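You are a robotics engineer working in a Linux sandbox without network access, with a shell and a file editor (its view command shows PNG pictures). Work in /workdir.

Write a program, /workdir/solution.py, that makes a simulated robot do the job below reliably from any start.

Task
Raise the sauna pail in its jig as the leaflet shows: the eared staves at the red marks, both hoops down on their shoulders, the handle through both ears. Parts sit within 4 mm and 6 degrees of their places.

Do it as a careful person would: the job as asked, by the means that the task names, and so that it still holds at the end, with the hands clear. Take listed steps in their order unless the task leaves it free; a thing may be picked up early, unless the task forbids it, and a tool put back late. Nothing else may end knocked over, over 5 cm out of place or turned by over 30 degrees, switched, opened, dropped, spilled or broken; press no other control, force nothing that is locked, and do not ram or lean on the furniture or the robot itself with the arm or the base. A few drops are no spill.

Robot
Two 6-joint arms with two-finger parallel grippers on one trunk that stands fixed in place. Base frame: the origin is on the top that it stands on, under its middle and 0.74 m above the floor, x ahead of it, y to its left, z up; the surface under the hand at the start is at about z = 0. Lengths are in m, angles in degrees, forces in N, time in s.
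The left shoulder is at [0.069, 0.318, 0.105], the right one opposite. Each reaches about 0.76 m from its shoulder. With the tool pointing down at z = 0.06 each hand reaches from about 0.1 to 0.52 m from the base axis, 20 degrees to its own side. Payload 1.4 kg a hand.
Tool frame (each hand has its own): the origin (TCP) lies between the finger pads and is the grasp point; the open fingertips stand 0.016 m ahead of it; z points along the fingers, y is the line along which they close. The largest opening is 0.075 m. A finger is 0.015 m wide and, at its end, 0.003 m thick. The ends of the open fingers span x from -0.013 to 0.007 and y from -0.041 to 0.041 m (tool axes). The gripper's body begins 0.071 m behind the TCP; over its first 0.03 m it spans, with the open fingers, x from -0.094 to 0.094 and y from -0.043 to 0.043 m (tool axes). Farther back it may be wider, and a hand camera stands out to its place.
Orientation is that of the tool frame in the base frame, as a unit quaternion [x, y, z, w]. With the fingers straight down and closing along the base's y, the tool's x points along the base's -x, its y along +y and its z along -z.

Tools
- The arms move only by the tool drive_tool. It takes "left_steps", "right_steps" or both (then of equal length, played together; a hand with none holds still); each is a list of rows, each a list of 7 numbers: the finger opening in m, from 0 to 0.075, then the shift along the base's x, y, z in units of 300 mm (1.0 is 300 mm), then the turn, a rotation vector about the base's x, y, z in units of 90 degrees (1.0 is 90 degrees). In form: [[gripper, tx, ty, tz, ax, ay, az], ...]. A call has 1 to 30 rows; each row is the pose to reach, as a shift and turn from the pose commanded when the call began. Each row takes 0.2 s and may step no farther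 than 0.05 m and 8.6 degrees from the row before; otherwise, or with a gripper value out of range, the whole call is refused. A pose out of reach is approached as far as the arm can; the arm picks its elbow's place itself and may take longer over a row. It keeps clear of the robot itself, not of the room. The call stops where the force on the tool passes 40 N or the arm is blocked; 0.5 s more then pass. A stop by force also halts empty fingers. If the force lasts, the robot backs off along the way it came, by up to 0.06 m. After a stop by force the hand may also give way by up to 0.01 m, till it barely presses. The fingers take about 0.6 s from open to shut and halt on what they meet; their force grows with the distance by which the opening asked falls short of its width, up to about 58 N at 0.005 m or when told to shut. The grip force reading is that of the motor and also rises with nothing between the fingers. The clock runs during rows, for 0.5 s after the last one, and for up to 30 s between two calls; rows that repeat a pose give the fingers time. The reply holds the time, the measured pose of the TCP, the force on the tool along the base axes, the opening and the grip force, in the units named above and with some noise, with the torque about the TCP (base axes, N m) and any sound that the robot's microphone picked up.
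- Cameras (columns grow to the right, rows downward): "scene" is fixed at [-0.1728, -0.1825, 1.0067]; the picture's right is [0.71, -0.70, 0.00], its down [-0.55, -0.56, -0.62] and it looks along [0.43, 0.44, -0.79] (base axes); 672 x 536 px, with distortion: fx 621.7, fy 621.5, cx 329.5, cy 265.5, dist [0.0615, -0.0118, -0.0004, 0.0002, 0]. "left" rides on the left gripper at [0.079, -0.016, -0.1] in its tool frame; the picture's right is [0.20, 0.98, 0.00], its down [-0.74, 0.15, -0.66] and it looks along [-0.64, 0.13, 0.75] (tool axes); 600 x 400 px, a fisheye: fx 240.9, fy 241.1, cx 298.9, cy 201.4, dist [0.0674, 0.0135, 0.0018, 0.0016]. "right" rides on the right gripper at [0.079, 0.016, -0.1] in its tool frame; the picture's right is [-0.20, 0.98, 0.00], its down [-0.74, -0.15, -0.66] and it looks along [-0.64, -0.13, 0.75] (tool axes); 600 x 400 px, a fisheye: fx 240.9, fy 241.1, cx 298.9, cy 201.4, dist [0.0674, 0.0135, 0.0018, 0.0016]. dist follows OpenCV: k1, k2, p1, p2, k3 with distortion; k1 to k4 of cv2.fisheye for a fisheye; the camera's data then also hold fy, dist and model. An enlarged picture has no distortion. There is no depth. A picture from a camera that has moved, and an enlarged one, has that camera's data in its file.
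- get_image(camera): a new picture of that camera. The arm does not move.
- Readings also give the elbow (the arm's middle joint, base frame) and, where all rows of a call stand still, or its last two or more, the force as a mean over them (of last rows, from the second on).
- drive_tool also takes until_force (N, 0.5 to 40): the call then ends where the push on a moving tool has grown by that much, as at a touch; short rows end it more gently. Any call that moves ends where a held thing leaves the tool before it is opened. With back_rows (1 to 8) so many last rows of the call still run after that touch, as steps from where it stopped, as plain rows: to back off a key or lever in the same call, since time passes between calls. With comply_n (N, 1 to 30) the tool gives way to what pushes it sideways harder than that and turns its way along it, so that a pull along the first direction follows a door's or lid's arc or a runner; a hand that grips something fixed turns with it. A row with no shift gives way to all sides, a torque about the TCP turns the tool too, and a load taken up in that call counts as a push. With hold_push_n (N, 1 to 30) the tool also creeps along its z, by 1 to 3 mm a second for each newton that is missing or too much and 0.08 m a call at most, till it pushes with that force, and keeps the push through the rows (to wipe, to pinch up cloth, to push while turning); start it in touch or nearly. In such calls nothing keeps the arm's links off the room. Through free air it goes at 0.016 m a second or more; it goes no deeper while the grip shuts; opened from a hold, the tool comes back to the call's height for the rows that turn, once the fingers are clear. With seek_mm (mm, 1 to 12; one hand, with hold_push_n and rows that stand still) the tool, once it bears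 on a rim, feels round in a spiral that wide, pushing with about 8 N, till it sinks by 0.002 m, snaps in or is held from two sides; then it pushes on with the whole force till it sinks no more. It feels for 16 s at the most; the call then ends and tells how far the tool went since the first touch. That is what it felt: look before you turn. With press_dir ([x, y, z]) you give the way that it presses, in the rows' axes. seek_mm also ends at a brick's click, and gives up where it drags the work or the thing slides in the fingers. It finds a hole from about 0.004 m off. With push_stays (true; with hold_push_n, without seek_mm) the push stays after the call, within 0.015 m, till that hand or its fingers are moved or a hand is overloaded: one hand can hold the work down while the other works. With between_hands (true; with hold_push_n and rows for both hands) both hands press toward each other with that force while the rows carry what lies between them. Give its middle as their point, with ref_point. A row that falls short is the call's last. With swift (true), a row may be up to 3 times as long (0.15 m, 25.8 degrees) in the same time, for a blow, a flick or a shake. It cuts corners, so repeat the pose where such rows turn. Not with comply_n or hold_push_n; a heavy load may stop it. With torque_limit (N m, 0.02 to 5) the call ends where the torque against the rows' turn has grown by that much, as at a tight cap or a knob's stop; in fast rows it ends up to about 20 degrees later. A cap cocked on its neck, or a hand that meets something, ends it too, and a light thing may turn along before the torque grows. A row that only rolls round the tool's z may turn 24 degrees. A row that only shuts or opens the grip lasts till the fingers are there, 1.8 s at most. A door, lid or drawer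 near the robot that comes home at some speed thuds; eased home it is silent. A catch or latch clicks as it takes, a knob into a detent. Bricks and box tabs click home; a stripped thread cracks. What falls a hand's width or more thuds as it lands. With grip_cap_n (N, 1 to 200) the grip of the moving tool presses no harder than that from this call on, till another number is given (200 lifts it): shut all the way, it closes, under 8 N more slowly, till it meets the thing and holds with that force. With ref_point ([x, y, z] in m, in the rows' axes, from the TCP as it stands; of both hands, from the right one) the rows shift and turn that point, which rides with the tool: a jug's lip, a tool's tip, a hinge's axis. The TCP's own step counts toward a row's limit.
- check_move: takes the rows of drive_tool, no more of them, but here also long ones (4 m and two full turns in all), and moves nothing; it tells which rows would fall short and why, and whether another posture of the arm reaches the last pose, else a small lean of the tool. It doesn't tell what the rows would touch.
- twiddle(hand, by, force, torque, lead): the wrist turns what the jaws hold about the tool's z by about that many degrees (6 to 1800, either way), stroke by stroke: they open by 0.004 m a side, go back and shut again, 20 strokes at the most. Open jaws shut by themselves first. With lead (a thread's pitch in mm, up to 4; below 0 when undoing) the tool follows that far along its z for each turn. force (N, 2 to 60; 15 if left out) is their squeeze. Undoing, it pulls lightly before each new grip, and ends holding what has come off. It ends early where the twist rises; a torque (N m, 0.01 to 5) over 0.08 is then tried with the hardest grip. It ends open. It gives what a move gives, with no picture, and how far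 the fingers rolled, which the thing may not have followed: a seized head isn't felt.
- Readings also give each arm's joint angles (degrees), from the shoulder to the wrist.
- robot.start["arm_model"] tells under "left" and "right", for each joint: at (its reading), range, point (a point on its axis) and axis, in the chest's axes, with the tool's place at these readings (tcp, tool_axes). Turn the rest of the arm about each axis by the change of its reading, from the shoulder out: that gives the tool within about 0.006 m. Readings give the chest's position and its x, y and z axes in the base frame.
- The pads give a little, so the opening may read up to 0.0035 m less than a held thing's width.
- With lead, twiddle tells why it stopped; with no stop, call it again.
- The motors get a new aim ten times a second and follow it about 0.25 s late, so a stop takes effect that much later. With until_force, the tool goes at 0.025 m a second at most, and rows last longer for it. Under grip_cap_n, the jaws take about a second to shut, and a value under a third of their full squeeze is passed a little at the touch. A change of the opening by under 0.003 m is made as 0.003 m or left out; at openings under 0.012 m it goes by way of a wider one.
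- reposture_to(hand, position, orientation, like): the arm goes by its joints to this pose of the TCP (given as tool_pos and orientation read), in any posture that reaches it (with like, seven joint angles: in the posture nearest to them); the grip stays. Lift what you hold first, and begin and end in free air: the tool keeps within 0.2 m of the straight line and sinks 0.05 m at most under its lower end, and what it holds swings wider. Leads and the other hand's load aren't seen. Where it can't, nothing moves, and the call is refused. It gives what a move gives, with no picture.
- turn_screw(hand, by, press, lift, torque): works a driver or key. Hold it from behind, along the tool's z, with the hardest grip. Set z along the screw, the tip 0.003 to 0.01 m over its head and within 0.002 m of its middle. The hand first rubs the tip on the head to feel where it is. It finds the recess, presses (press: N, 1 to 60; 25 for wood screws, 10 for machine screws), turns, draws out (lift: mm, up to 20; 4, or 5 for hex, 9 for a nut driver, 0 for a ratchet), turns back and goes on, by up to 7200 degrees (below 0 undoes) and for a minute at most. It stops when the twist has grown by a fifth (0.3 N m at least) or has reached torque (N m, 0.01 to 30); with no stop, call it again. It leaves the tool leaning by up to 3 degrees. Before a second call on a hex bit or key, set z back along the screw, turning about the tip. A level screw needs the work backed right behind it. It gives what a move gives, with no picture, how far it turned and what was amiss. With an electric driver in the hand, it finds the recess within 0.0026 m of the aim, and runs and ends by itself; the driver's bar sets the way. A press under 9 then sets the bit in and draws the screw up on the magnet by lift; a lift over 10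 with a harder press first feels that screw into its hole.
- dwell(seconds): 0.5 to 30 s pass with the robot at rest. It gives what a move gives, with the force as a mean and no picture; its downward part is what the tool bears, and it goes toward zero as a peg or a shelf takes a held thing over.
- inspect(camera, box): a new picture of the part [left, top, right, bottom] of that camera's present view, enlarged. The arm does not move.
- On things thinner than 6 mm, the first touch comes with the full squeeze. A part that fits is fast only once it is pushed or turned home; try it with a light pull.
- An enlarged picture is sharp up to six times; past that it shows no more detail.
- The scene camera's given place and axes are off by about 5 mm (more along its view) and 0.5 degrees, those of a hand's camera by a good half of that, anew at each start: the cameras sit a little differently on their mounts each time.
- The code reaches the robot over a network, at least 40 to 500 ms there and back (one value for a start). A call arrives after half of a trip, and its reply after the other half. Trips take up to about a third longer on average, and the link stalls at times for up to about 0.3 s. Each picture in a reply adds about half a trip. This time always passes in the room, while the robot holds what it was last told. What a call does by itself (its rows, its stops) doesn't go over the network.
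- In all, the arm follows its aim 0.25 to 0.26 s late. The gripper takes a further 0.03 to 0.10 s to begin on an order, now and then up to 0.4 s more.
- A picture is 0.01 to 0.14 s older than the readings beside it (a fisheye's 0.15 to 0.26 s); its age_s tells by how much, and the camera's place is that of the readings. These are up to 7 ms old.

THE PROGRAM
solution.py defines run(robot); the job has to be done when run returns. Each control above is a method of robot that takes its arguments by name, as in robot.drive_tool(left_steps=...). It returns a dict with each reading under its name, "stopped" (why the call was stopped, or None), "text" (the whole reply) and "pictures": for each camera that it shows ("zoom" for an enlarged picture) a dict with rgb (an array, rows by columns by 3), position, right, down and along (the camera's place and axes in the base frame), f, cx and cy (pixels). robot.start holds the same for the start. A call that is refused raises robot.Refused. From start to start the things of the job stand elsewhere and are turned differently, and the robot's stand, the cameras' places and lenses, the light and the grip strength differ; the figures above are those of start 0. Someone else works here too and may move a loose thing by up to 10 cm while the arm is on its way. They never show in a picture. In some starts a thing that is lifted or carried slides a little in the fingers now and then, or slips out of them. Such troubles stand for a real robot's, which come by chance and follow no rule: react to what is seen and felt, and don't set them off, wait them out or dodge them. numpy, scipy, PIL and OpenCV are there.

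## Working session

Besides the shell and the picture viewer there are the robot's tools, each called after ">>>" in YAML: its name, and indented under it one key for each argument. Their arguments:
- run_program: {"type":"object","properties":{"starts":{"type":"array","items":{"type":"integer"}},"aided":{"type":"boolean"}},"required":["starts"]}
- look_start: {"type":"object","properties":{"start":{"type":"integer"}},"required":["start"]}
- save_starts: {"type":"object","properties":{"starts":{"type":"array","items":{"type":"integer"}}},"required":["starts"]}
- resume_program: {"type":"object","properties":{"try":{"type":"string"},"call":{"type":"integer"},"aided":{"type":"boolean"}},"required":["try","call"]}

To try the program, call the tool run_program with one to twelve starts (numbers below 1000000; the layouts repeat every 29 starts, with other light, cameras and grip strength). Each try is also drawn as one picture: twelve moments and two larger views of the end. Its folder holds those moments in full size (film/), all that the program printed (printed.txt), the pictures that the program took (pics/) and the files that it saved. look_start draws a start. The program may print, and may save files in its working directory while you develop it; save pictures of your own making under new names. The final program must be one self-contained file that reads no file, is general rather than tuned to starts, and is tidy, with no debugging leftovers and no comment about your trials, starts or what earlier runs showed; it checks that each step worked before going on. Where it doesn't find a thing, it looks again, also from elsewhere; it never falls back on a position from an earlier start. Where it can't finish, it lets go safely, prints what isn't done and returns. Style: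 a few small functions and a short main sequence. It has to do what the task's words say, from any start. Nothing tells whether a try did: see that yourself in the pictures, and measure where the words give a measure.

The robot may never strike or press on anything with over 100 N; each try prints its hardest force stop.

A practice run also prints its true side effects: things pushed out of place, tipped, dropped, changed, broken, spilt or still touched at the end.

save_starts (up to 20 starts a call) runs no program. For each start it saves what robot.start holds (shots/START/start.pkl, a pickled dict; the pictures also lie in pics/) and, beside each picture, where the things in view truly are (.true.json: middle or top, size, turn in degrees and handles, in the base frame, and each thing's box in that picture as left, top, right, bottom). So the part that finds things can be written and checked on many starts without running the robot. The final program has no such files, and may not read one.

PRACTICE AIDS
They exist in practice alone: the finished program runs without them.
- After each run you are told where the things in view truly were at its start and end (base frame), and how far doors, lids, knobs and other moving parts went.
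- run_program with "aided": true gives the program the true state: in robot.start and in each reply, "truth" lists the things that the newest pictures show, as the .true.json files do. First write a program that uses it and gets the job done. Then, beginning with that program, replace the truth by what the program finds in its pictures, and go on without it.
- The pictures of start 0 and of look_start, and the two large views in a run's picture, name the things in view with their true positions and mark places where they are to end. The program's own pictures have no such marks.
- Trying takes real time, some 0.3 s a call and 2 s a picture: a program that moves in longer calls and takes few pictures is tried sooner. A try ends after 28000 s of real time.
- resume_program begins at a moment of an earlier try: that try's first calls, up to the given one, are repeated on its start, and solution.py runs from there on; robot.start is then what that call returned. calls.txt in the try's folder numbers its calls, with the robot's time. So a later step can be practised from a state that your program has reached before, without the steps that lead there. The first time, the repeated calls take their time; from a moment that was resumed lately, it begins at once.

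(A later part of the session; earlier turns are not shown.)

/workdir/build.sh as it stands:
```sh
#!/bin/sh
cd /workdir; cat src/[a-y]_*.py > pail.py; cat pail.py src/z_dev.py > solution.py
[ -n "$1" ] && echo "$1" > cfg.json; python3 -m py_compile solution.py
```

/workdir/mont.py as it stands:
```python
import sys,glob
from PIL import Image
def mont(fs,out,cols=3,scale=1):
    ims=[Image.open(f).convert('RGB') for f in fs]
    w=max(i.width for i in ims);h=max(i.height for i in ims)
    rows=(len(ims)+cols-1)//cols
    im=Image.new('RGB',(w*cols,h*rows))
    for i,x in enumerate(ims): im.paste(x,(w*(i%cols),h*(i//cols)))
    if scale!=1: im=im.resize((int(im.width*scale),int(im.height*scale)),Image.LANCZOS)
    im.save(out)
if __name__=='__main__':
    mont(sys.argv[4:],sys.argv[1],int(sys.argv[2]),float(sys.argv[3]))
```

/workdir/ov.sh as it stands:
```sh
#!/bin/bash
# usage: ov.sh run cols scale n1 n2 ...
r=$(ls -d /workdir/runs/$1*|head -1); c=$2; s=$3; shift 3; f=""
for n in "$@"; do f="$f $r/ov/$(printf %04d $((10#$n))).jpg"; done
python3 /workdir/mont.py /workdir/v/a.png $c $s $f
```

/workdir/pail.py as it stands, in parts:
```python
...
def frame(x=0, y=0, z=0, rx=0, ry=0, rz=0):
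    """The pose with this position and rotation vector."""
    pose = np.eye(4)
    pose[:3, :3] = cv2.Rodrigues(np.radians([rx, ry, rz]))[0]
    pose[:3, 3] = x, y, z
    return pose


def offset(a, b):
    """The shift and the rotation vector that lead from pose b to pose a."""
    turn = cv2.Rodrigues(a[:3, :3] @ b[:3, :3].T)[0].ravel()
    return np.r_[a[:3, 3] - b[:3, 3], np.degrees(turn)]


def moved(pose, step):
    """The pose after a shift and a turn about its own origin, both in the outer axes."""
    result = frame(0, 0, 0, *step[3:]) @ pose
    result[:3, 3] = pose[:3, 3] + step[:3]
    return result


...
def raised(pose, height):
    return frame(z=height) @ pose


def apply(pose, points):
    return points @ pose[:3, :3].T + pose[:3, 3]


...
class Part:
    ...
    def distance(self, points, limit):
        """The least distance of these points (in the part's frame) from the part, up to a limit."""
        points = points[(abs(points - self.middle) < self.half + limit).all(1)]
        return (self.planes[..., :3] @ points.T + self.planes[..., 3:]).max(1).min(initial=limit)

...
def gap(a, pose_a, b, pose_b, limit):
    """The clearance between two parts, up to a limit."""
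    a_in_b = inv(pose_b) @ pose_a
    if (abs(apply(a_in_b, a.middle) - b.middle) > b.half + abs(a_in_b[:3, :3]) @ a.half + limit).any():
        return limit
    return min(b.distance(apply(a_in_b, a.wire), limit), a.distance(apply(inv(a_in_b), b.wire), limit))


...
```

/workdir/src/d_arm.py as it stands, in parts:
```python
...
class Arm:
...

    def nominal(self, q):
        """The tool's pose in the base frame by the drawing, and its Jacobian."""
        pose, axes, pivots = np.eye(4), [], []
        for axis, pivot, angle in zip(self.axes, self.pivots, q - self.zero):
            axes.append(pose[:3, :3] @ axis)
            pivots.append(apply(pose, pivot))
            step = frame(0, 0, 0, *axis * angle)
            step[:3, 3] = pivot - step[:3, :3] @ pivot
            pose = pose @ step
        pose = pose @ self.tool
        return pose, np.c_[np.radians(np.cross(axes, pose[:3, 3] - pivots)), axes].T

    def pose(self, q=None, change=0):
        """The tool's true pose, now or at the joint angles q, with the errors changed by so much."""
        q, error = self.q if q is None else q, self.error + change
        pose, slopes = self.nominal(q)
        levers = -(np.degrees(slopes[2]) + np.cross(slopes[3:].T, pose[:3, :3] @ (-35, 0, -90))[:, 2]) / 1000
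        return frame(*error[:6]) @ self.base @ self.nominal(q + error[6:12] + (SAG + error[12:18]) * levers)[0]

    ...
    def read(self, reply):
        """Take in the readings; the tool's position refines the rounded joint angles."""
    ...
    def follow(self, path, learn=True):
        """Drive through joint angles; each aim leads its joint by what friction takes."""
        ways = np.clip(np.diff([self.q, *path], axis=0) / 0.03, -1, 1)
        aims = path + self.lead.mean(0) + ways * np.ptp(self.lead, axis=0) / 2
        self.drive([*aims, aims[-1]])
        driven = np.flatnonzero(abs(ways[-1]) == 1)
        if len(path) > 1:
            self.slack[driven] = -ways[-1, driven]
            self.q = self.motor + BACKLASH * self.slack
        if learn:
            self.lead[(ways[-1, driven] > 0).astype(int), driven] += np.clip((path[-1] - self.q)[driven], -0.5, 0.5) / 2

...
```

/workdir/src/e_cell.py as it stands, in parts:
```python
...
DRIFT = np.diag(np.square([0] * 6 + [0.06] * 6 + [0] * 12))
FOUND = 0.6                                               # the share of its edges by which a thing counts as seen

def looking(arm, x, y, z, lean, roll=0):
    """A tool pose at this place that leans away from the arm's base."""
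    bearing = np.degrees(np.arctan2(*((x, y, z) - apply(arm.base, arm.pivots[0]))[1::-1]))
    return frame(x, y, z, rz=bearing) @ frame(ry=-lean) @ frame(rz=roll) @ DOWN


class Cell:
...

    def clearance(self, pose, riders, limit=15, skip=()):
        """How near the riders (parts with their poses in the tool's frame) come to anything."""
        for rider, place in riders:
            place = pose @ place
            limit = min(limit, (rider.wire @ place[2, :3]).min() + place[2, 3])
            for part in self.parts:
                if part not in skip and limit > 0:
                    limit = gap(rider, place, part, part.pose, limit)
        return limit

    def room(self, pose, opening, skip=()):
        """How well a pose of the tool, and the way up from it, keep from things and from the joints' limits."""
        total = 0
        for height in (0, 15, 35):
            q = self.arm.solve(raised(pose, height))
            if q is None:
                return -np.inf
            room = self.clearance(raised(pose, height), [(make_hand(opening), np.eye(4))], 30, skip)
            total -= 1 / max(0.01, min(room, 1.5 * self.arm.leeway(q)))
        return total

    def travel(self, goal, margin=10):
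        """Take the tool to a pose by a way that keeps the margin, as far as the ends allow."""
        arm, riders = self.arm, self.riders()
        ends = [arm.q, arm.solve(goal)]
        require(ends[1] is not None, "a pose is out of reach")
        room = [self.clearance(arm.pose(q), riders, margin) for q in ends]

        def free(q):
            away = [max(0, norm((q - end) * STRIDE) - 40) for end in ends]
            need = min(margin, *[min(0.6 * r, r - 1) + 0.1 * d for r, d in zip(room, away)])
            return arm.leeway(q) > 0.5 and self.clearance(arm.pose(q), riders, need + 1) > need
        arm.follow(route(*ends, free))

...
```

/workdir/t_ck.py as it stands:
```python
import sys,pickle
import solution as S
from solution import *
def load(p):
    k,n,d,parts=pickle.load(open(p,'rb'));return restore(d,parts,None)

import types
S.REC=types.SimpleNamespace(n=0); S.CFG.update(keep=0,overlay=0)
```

View /workdir/v/b.png

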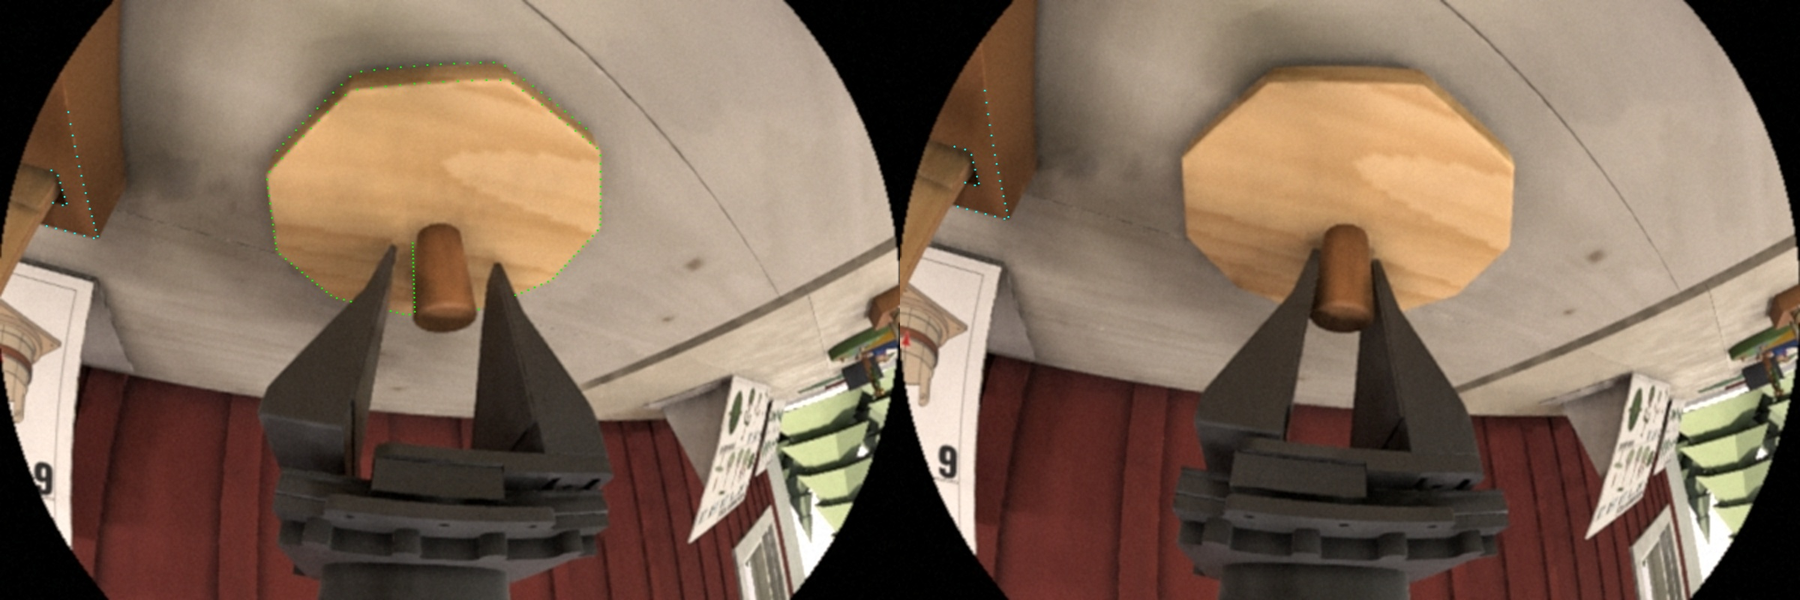

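```bash
cd /workdir; df -h . | tail -1; du -sh runs/024_start12/*; ls runs/024_start12/pics | head -8; cat runs/024_start12/pics/$(ls runs/024_start12/pics | sed -n 3p); echo; head -8 runs/024_start12/calls.txt; ./ov.sh 024_start28 3 0.5 13 16 19 $(ls runs/024_start28/ov | tail -3 | sed 's/.jpg//'); cat runs/024_start28/log.txt | tail -32
```

```text
/dev/vda        252G  2.3G   79G   3% /
12K	runs/024_start12/calls.txt
684K	runs/024_start12/ck00.pkl
736K	runs/024_start12/ck01.pkl
736K	runs/024_start12/ck02.pkl
736K	runs/024_start12/ck03.pkl
736K	runs/024_start12/ck04.pkl
736K	runs/024_start12/ck05.pkl
736K	runs/024_start12/ck06.pkl
736K	runs/024_start12/ck07.pkl
736K	runs/024_start12/ck08.pkl
736K	runs/024_start12/ck09.pkl
736K	runs/024_start12/ck10.pkl
736K	runs/024_start12/ck11.pkl
736K	runs/024_start12/ck12.pkl
736K	runs/024_start12/ck13.pkl
736K	runs/024_start12/ck14.pkl
3.0M	runs/024_start12/film
1.4M	runs/024_start12/film.png
28K	runs/024_start12/log.txt
26M	runs/024_start12/ov
44M	runs/024_start12/pics
4.0K	runs/024_start12/printed.txt
368K	runs/024_start12/servo.pkl
56K	runs/024_start12/solution.py
000_left.json
000_left.png
000_right.json
000_right.png
000_scene.json
000_scene.png
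001_scene.json
001_scene.png
{"position": [0.3204, -0.2814, 0.2239], "right": [0.1888, 0.982, 0.0055], "down": [0.7532, -0.1483, 0.6408], "along": [0.6301, -0.1168, -0.7677], "f": 240.9, "cx": 298.9, "cy": 201.4, "fy": 241.1, "dist": [0.0674, 0.0135, 0.0018, 0.0016], "model": "fisheye", "age_s": 0.231}
1 0.7 s get_image
2 7.0 s get_image
3 14.9 s drive_tool
4 16.4 s drive_tool
5 16.8 s get_image
6 22.7 s drive_tool
7 23.1 s get_image
8 30.7 s drive_tool
   [13] handle 0.57 n225 [ 2.01 -0.03  0.18 -0.02 -0.    1.28]
   [13] handle 0.77 n263 [-1.62 -0.61 -0.26  0.    0.   -0.05]
   [13] handle 0.40 n241 [ 9.82  0.18  0.88 -0.07 -0.    2.24]
   route 50 rows 0.1s
   [16] bottom 0.96 n91 [-5.01 -1.4   0.05 -0.05 -0.18  2.25]
   [16] bottom 0.41 n101 [ 2.75 -4.01 -0.3  -0.04  0.    3.7 ]
   [16] bottom 0.36 n166 [ 1.47  3.8   0.45 -0.06  0.05 -0.72]
   [16] broad hoop 0.62 n233 [-3.3   0.68 -0.98  0.06 -0.05 -0.  ]
   [16] broad hoop 0.36 n376 [-3.81  5.43 -0.33 -0.1  -0.01  0.  ]
   [16] broad hoop 0.15 n342 [-15.92  -0.43  -1.18   0.03   0.16  -0.  ]
== 2 the bottom: call 16, 108s
   route 26 rows 1.1s
   [19] bottom 0.11 n148 [-1.68 -1.63  0.4   0.02 -0.02  1.19]
   route 28 rows 0.8s
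   [22] bottom 0.41 n64 [-2.79 -8.   -0.62 -0.08 -0.02  1.98]
   [22] bottom 0.44 n174 [-2.83 -0.6  -0.43 -0.    0.03  3.75]
   [22] bottom 0.39 n176 [-3.33 -3.06 -0.    0.11 -0.07 -2.69]
   route 50 rows 0.2s
   [25] jig 0.82 n34 [ 0.1  -0.05 -0.27  0.01  0.11 -0.08]
   [25] bottom 0.30 n138 [-1.3   3.51  0.58 -0.02  0.05 -0.42]
   [25] bottom 0.00 n0 [0. 0. 0. 0. 0. 0.]
   [25] bottom 0.00 n0 [0. 0. 0. 0. 0. 0.]
   route 45 rows 0.2s
   [28] jig 0.99 n73 [-0.32  0.42  0.12  0.11 -0.09  0.15]
   [28] bottom 0.88 n135 [-6.49 -1.04 -0.54 -0.07 -0.09  7.23]
   [28] bottom 0.56 n74 [-17.47  -0.58  -1.14   0.09   0.08  -9.33]
   [28] bottom 0.37 n157 [-12.87  -0.49  -1.07   0.03   0.03  -1.99]
   TROUBLE at call 29: a pose is out of reach
   TROUBLE at call 31: a pose is out of reach
   TROUBLE at call 33: a pose is out of reach
NOT DONE the bottom
== end: call 34, 205s cpu 31 0:0 1:1 2:16
```

View /workdir/runs/024_start28/film.png

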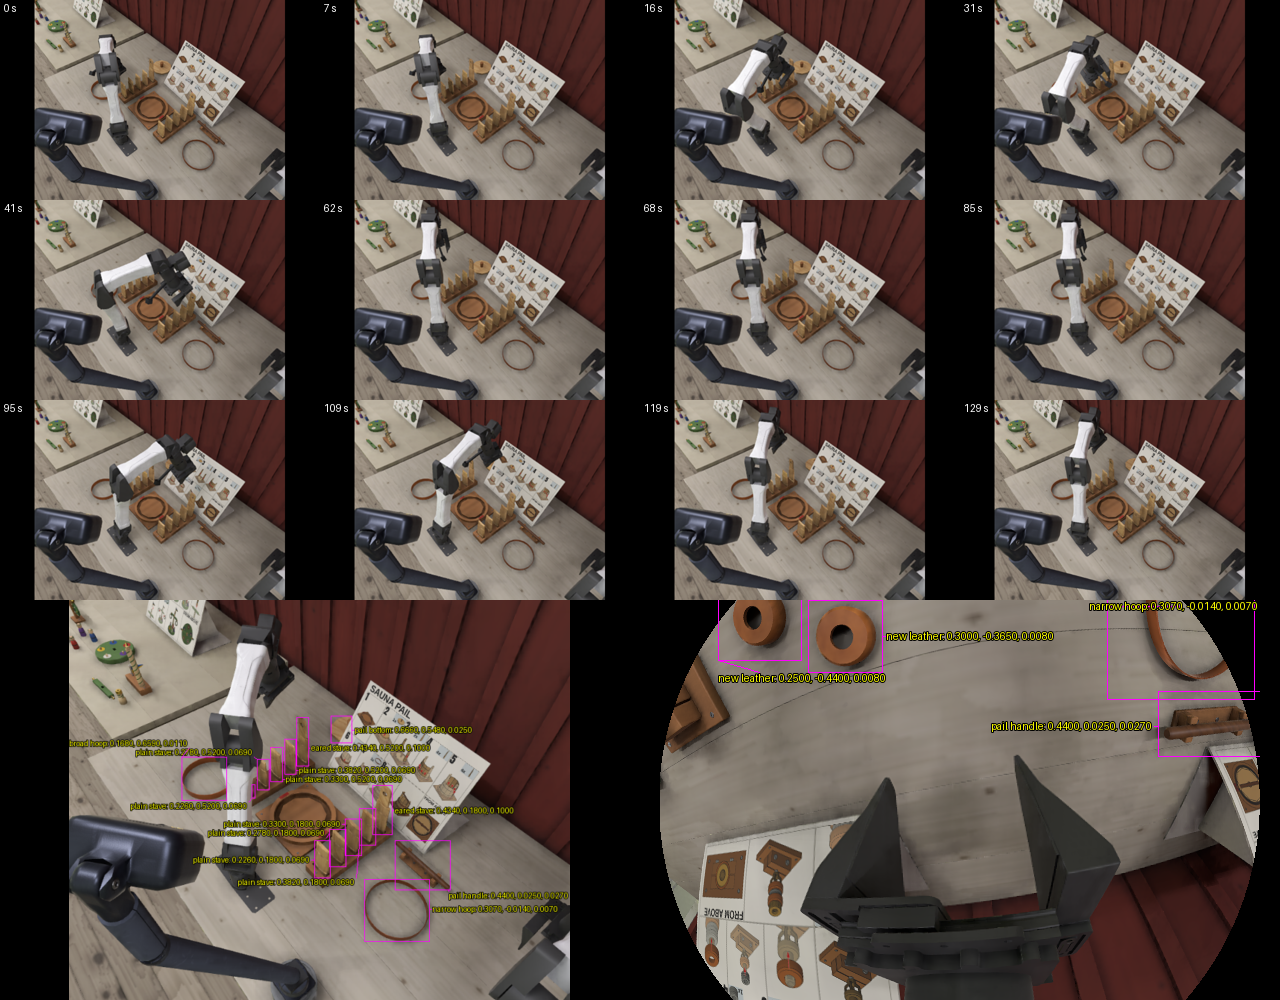

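```bash
cd /workdir; python3 - <<'E'
p='src/d_arm.py';s=open(p).read()
a=s.index('    def nominal');b=s.index('    def pose(')
s=s[:a]+'''    def chain(self, q):
        """The tool's pose and the joints' axes and pivots in the base frame, by the drawing."""
        pose, axes, pivots = np.eye(4), [], []
        for axis, pivot, angle in zip(self.axes, self.pivots, q - self.zero):
            axes.append(pose[:3, :3] @ axis)
            pivots.append(apply(pose, pivot))
            step = frame(0, 0, 0, *axis * angle)
            step[:3, 3] = pivot - step[:3, :3] @ pivot
            pose = pose @ step
        return pose @ self.tool, axes, np.array(pivots)

    def nominal(self, q):
        """The tool's pose in the base frame by the drawing, and its Jacobian."""
        pose, axes, pivots = self.chain(q)
        return pose, np.c_[np.radians(np.cross(axes, pose[:3, 3] - pivots)), axes].T

    def spine(self, q):
        """Points along the middle of the arm, from above the shoulder to the wrist."""
        pivots = apply(frame(*self.error[:6]) @ self.base, self.chain(q)[2])
        return np.linspace(pivots[1:-1], pivots[2:], 9).transpose(1, 0, 2).reshape(-1, 3)[5:]

'''+s[b:]
s=s.replace("aims = path + self.lead.mean(0) + ways * np.ptp(self.lead, axis=0) / 2\n","aims = np.clip(path + self.lead.mean(0) + ways * np.ptp(self.lead, axis=0) / 2, *self.limits + [[0.3], [-0.3]])\n")
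open(p,'w').write(s)
p='src/e_cell.py';s=open(p).read()
a=s.index('    def clearance');b=s.index('    def room')
s=s[:a]+'''    def clearance(self, q, riders, limit, skip=()):
        """How near the arm and the riders (parts with their poses in the tool's frame) come to anything."""
        pose, spine = self.arm.pose(q), self.arm.spine(q)
        parts = [part for part in self.parts if part not in skip]
        for part in parts:
            limit = part.distance(apply(inv(part.pose), spine), limit + GIRTH) - GIRTH
        for rider, place in riders:
            place = pose @ place
            limit = min(limit, (rider.wire @ place[2, :3]).min() + place[2, 3])
            for part in parts:
                if limit > 0:
                    limit = gap(rider, place, part, part.pose, limit)
        return limit

'''+s[b:]
s=s.replace("self.clearance(raised(pose, height), [","self.clearance(q, [").replace("self.clearance(arm.pose(q), riders","self.clearance(q, riders")
s=s.replace("FOUND = 0.6 ","GIRTH = 36                                                # the radius of the arm's links\nFOUND = 0.6 ")
open(p,'w').write(s)
E
./build.sh; cat > t_b1.py <<'E'
from t_ck import *
c=load('runs/024_start28/ck03.pkl');a=c.arm;b=c.bottom
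print(offset(b.pose,np.eye(4)),[p.name for p in c.parts])
print(a.spine(a.q).round()[[0,3,12,21,30]])
def tool(p,lean,az):
    t=looking(a,*p,lean);return moved(t,np.array([0,0,0,0,0,az]))
for lean in range(10,81,10):
    print(lean,np.array([c.room(tool(b.pose[:3,3]+(0,0,38),lean,az),38,[b]) for az in range(-45,46,15)]),'|',np.array([c.room(tool((0,0,60),lean,az),38,[b]) for az in range(-75,76,15)]))
E
python3 t_b1.py
```

```text
[367.66 196.29  -0.54  -0.06  -0.1   13.23] ['jig', 'plain stave', 'plain stave', 'plain stave', 'plain stave', 'eared stave', 'plain stave', 'plain stave', 'plain stave', 'plain stave', 'eared stave', 'leaflet', 'shoulder', 'narrow hoop', 'handle', 'broad hoop', 'bottom']
[[-171.    5.  255.]
 [-145.   29.  348.]
 [  12.  171.  484.]
 [  67.  219.  442.]
 [  55.  210.  391.]]
10 [-inf -inf -inf -inf -inf -inf -inf] | [-0.11 -0.11 -0.11 -0.12 -0.11 -0.11 -0.11 -0.11 -0.12 -0.13 -0.14]
20 [-inf -inf -inf -inf -inf -inf -inf] | [-0.13 -0.11 -0.11 -0.16 -0.15 -0.12 -0.12 -0.13 -0.18 -0.36 -0.37]
30 [-inf -inf -inf -inf -inf -inf -inf] | [  -0.35   -0.13   -0.12   -0.37   -0.27   -0.2    -0.15   -0.19   -0.45 -200.54 -200.23]
40 [-inf -inf -inf -inf -inf -inf -inf] | [  -1.28   -0.15   -0.13   -0.81   -0.77   -0.91   -0.53   -0.24  -83.87 -300.   -300.  ]
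50 [   -inf    -inf   -0.21 -300.   -300.   -300.      -inf] | [ -12.37   -0.16   -0.18   -1.82 -300.   -300.   -300.     -4.   -300.   -300.   -300.  ]
60 [-300.   -200.06 -100.95 -300.   -300.   -300.   -300.  ] | [   -inf -100.15 -100.17 -300.   -300.   -200.28 -200.19 -300.   -103.71 -300.   -300.  ]
70 [-300. -300. -300. -300. -300. -300. -300.] | [   -inf -200.1  -200.1  -300.   -300.      -inf    -inf -300.   -200.26 -300.      -inf]
80 [-300. -300. -300. -300. -300. -300. -300.] | [ -inf  -inf -300.  -inf  -inf  -inf  -inf  -inf -300.  -inf  -inf]
```

```bash
cd /workdir; ls; wc -l src/*.py; cat build.sh; cat src/a_geo.py src/b_models.py
```

```text
AB.pkl
__pycache__
ana1.py
ana2.py
ana3.py
b_all.py
b_jig.py
b_parts.py
b_stave.py
ba0.pkl
ba0.py
ba1.pkl
ba1.py
ba2.py
build.sh
bundle.py
cams.pkl
cfg.json
dev.py
fing.py
fing2.py
geo0.py
kin.py
mont.py
old
ov.sh
pail.py
pics
runs
scenecams.pkl
shots
solution.py
src
start0
t1.py
t2.py
t_b1.py
t_ck.py
t_g4.py
t_gam.py
t_grasp.py
t_grasp2.py
t_grasp3.py
t_h1.py
t_h2.py
t_h3.py
t_h4.py
t_h5.py
t_hand.py
t_hoop.py
t_lead.py
t_leaf.py
t_leaf2.py
t_off.py
t_scene.py
t_scene2.py
t_servo.py
v
vis0.py
x_metro.py
  143 src/a_geo.py
   98 src/b_models.py
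  145 src/c_vision.py
  207 src/d_arm.py
  112 src/e_cell.py
   77 src/f_find.py
  221 src/g_job.py
  116 src/z_dev.py
 1119 total
#!/bin/sh
cd /workdir; cat src/[a-y]_*.py > pail.py; cat pail.py src/z_dev.py > solution.py
[ -n "$1" ] && echo "$1" > cfg.json; python3 -m py_compile solution.py
"""Raise the sauna pail in its jig with the left arm.

Lengths are in mm and angles in degrees. Poses are 4x4 matrices in the jig's frame: the origin
lies under the jig's middle and the red marks lie on the y axis. Models of the parts are fitted
to the edges in the hand camera's pictures; the same fits keep the arm's own errors calibrated.
"""
import contextlib
import functools
import itertools

import cv2
import numpy as np
from numpy.linalg import inv, norm
from scipy.ndimage import gaussian_filter1d
from scipy.spatial import ConvexHull
from scipy.spatial.transform import Rotation

RNG = np.random.default_rng(0)


class Trouble(Exception):
    """A step that could not be done."""


def require(condition, complaint):
    if not condition:
        raise Trouble(complaint)


# ---------------------------------------------------------------- poses

def frame(x=0, y=0, z=0, rx=0, ry=0, rz=0):
    """The pose with this position and rotation vector."""
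    pose = np.eye(4)
    pose[:3, :3] = cv2.Rodrigues(np.radians([rx, ry, rz]))[0]
    pose[:3, 3] = x, y, z
    return pose


def offset(a, b):
    """The shift and the rotation vector that lead from pose b to pose a."""
    turn = cv2.Rodrigues(a[:3, :3] @ b[:3, :3].T)[0].ravel()
    return np.r_[a[:3, 3] - b[:3, 3], np.degrees(turn)]


def moved(pose, step):
    """The pose after a shift and a turn about its own origin, both in the outer axes."""
    result = frame(0, 0, 0, *step[3:]) @ pose
    result[:3, 3] = pose[:3, 3] + step[:3]
    return result


def near(pose, goal, distance, angle):
    miss = offset(pose, goal)
    return norm(miss[:3]) < distance and norm(miss[3:]) < angle


def raised(pose, height):
    return frame(z=height) @ pose


def apply(pose, points):
    return points @ pose[:3, :3].T + pose[:3, 3]


def unit(vectors):
    return vectors / (norm(vectors, axis=-1, keepdims=True) + 1e-12)


# ---------------------------------------------------------------- shapes

def trace(points, closed=True, radius=0, spacing=4):
    """Samples along a polyline, as rows of position, direction and radius (for a rod's outline)."""
    points = np.array(points, float)
    ends = np.roll(points, -1, axis=0) if closed else points[1:]
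    rows = []
    for a, b in zip(points, ends):
        count = int(norm(b - a) / spacing) + 1
        rows += [[*(a + (b - a) * (i + 0.5) / count), *unit(b - a), radius] for i in range(count)]
    return np.array(rows)


def arc(radius, z, count=120, start=0, end=360):
    angles = np.radians(np.linspace(start, end, count, endpoint=end - start < 360))
    return np.c_[radius * np.cos(angles), radius * np.sin(angles), np.full(count, z)]


def circle(radius, z):
    return trace(arc(radius, z, max(24, int(radius * 1.6))))


def decagon(apothem, z):
    return arc(apothem / np.cos(np.radians(18)), z, 10)


def rectangle(x0, x1, y0, y1, z):
    return np.array([(x0, y0, z), (x1, y0, z), (x1, y1, z), (x0, y1, z)], float)


def box(x0, x1, y0, y1, z0, z1):
    return rectangle(x0, x1, y0, y1, z0), rectangle(x0, x1, y0, y1, z1)


def ring(inner, outer, z0, z1):
    """A ring as a list of convex blocks."""
    return [[np.r_[arc(inner + 0.4, z, 2, a, a + 15), arc(outer, z, 2, a + 15, a)] for z in (z0, z1)]
            for a in range(0, 360, 15)]


class Part:
    """A rigid thing: convex blocks (each a lower and an upper outline) and the edges that show."""

    def __init__(self, name, blocks, edges=(), pose=np.eye(4)):
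        self.name, self.pose = name, pose
        self.edges = np.vstack([np.zeros((0, 7)), *edges])
        hulls = [np.unique(ConvexHull(np.vstack(b)).equations.round(4), axis=0) for b in blocks]
        self.planes = np.array([np.resize(h, (max(map(len, hulls)), 4)) for h in hulls])
        lines = [line for block in blocks for line in (*block, *zip(*block))]
        wire = np.vstack([np.r_[trace(line, len(line) > 2)[:, :3], line] for line in lines])
        self.wire = wire[np.unique((wire / 2.5).round(), axis=0, return_index=True)[1]]
        self.middle, self.half = (wire.max(0) + wire.min(0)) / 2, np.ptp(wire, axis=0) / 2

    def distance(self, points, limit):
        """The least distance of these points (in the part's frame) from the part, up to a limit."""
        points = points[(abs(points - self.middle) < self.half + limit).all(1)]
        return (self.planes[..., :3] @ points.T + self.planes[..., 3:]).max(1).min(initial=limit)

    def hides(self, eye, points):
        """Which of the points (in the part's frame) the part hides from the eye."""
        height = self.planes[..., :3] @ eye[:, None] + self.planes[..., 3:] + 0.3
        slope = self.planes[..., :3] @ (points - eye).T + 1e-9
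        entry = np.where(slope < 0, -height / slope, 0).max(1)
        leave = np.where(slope > 0, -height / slope, 1).min(1)
        return ((entry > 0) & (entry < np.minimum(leave, 1))).any(0)


def gap(a, pose_a, b, pose_b, limit):
    """The clearance between two parts, up to a limit."""
    a_in_b = inv(pose_b) @ pose_a
    if (abs(apply(a_in_b, a.middle) - b.middle) > b.half + abs(a_in_b[:3, :3]) @ a.half + limit).any():
        return limit
    return min(b.distance(apply(a_in_b, a.wire), limit), a.distance(apply(inv(a_in_b), b.wire), limit))


# ---------------------------------------------------------------- the kit and the hand

FLOOR, PLATFORM, RIM = 12, 22, 28          # the jig's groove floor, middle and ring
INSIDE, STAVE_TOP, HOLE = 66, 125, 168.5   # a stave's inner face, top and ear hole
ON_TABLE = (5, 5, 1, 0.3, 0.3, 4)          # the spread of a first guess at a level thing's pose
CRADLE = (140, -415, 27)                   # where the cradle holds the handle's near end
SLOTS = [(x, y) for y in (170, -170) for x in (-74, -22, 30, 82, 134)]
MOUNT = frame(79, -16.4, -100.8)
MOUNT[:3, :3] = [[0.2037, -0.7380, -0.6433], [0.9790, 0.1535, 0.1339], [0, -0.6571, 0.7538]]


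class Piece(Part):
    """A part of the pail, with its width in the fingers, how loosely it lies and how it may be turned."""

    def __init__(self, name, blocks, edges, width, spread, turns=(), pose=np.eye(4)):
        super().__init__(name, blocks, edges, pose)
        self.width, self.spread, self.turns = width, spread, turns


def make_jig():
    """The jig with its two racks and the handle's cradle."""
    blocks = [box(-99.9, 99.9, -99.9, 99.9, 0, FLOOR - 0.6), (decagon(65.6, 0), decagon(65.6, PLATFORM)),
              *ring(82.5, 96, 0, RIM), box(125, 155, -384, -266, 0, 19)]
    edges = [trace(blocks[0][1]), trace(blocks[1][1]), circle(96, RIM), circle(83.55, RIM)]
    edges += [trace(rectangle(-16, 16, 84.5 * s, 94.65 * s, RIM)) for s in (1, -1)]
    for y in (170, -170):
        blocks.append(box(-98, 158, y - 35, y + 35, 0, RIM))
        edges.append(trace(blocks[-1][1]))
    edges += [trace(rectangle(x - 8.3, x + 8.3, y - 26.3, y + 26.3, RIM)) for x, y in SLOTS]
    return Part("jig", blocks, edges)


def make_leaflet():
    face = [(0, -210, 0), (0, 210, 0), (140, 210, 270), (140, -210, 270)]
    tent = rectangle(0, 200, -210, 210, 0), rectangle(140, 144, -210, 210, 270)
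    return Part("leaflet", [tent], [trace(face)])


def make_stave(eared, pose):
    """The origin is the middle of the foot's inner edge; x points out of the pail."""
    def outline(radius, z, inner=INSIDE):
        flat = [(inner, 0.321 * inner, z), (inner, -0.321 * inner, z)]
        return np.r_[arc(radius, z, 7, -17.83, 17.83), flat] - (INSIDE, 0, 0)
    steps = [(80.8, 2, 32), (77.7, 32, 92), (74.2, 92, 122.5)]
    blocks = [(outline(r, z0), outline(r, z1)) for r, z0, z1 in steps]
    blocks += [(outline(78.8, 0, INSIDE + 2), blocks[0][0]), (blocks[2][1], outline(72, STAVE_TOP))]
    edges = [trace(cut[:7], False) for block in blocks[:3] for cut in block]
    edges += [trace([low[i], high[i]], False) for low, high in blocks[:3] for i in (0, 6, 7, 8)]
    edges += [trace(blocks[0][0][7:], False), trace(blocks[4][1])]
    edges += [trace(cut[side], False, spacing=1) for cut in (blocks[3][0], blocks[4][1]) for side in ([6, 7], [8, 0])]
    if eared:
        head = [(0, -16, STAVE_TOP), *[(0, y, 174 + z) for z, y, _ in arc(16, 0, 11, -90, 90)], (0, 16, STAVE_TOP)]
        blocks.append((np.array(head), np.add(head, (7, 0, 0))))
        edges += [trace(face[side], False) for face in blocks[-1] for side in (slice(2), slice(-2, None))]
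        edges += [trace([(x, y, HOLE + z) for y, z, _ in arc(7.65, 0, 24)]) for x in (0, 7)]
    return Piece("eared stave" if eared else "plain stave", blocks, edges, 8, (0.7, 0.2, 0.2, 0.05, 0.2, 1.5), pose=pose)


def make_bottom():
    blocks = [(decagon(65.6, 0), decagon(65.6, 11.5)), (arc(11.2, 11.5, 12), arc(11.2, 48.5, 12))]
    edges = [trace(blocks[0][0]), trace(blocks[0][1])]
    edges += [trace([(0, 0, 13), (0, 0, 46)], False, r, spacing=2) for r in (10.7, -10.7)]
    return Piece("bottom", blocks, edges, 22, ON_TABLE, range(0, 36, 6))


def make_hoop(name, inner, height):
    edges = [circle(r, z) for r in (inner, inner + 1.8) for z in (0, height)]
    hoop = Piece(name, ring(inner, inner + 1.8, 0, height), edges, 2, (5, 5, 1, 0.3, 0.3, 0.01), [0])
    hoop.inner, hoop.height = inner, height
    return hoop


def make_handle():
    """The origin is the middle of the near end; the rod runs along y."""
    cuts = [arc(radius, y, 16)[:, [0, 2, 1]] for y, radius in ((0, 5.1), (2, 7), (178, 7), (180, 5.1))]
    edges = [trace([(0, 2, 0), (0, 178, 0)], False, r, spacing=2) for r in (7, -7)]
    edges += [trace(cut, spacing=1.5) for cut in cuts]
    return Piece("handle", list(zip(cuts, cuts[1:])), edges, 14, (3, 3, 1, 0.3, 0.01, 2), range(-15, 16, 3))


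@functools.cache
def make_hand(opening):
    """The gripper and its camera in the tool's frame."""
    profile = [(16, -8, 5, 3), (1, -21, 5, 5.2), (-14, -33, 5, 8.6), (-26, -50, 5, 13.4),
               (-40, -94, 6, 19.5), (-65, -96, 8, 22)]
    blocks = [box(-96, 8, -43, 43, -101, -65), box(-80, -8, -36, 36, -200, -101),
              box(66, 106, -36, 4, -124, -81), box(-15, 70, -26, -6, -135, -108)]
    edges = []
    for side in (1, -1):
        y = opening / 2
        cuts = [rectangle(x0, x1, side * y, side * (y + thick), z) for z, x0, x1, thick in profile]
        blocks += zip(cuts, cuts[1:])
        outer = [(4.45, 4.59, 13), (4.51, 6.56, 2), (4.46, 8.79, -10), (4.84, 14.63, -25), (4.94, 21.95, -43)]
        inner = [(-13.58, 1.62, 12), (-21.49, 1.62, 3), (-27.32, 1.62, -6), (-33.44, 1.62, -15)]
        edges += [trace(np.add(line, (0, y, 0)) * (1, side, 1), False) for line in (outer, inner)]
    return Part("hand", blocks, edges)
```

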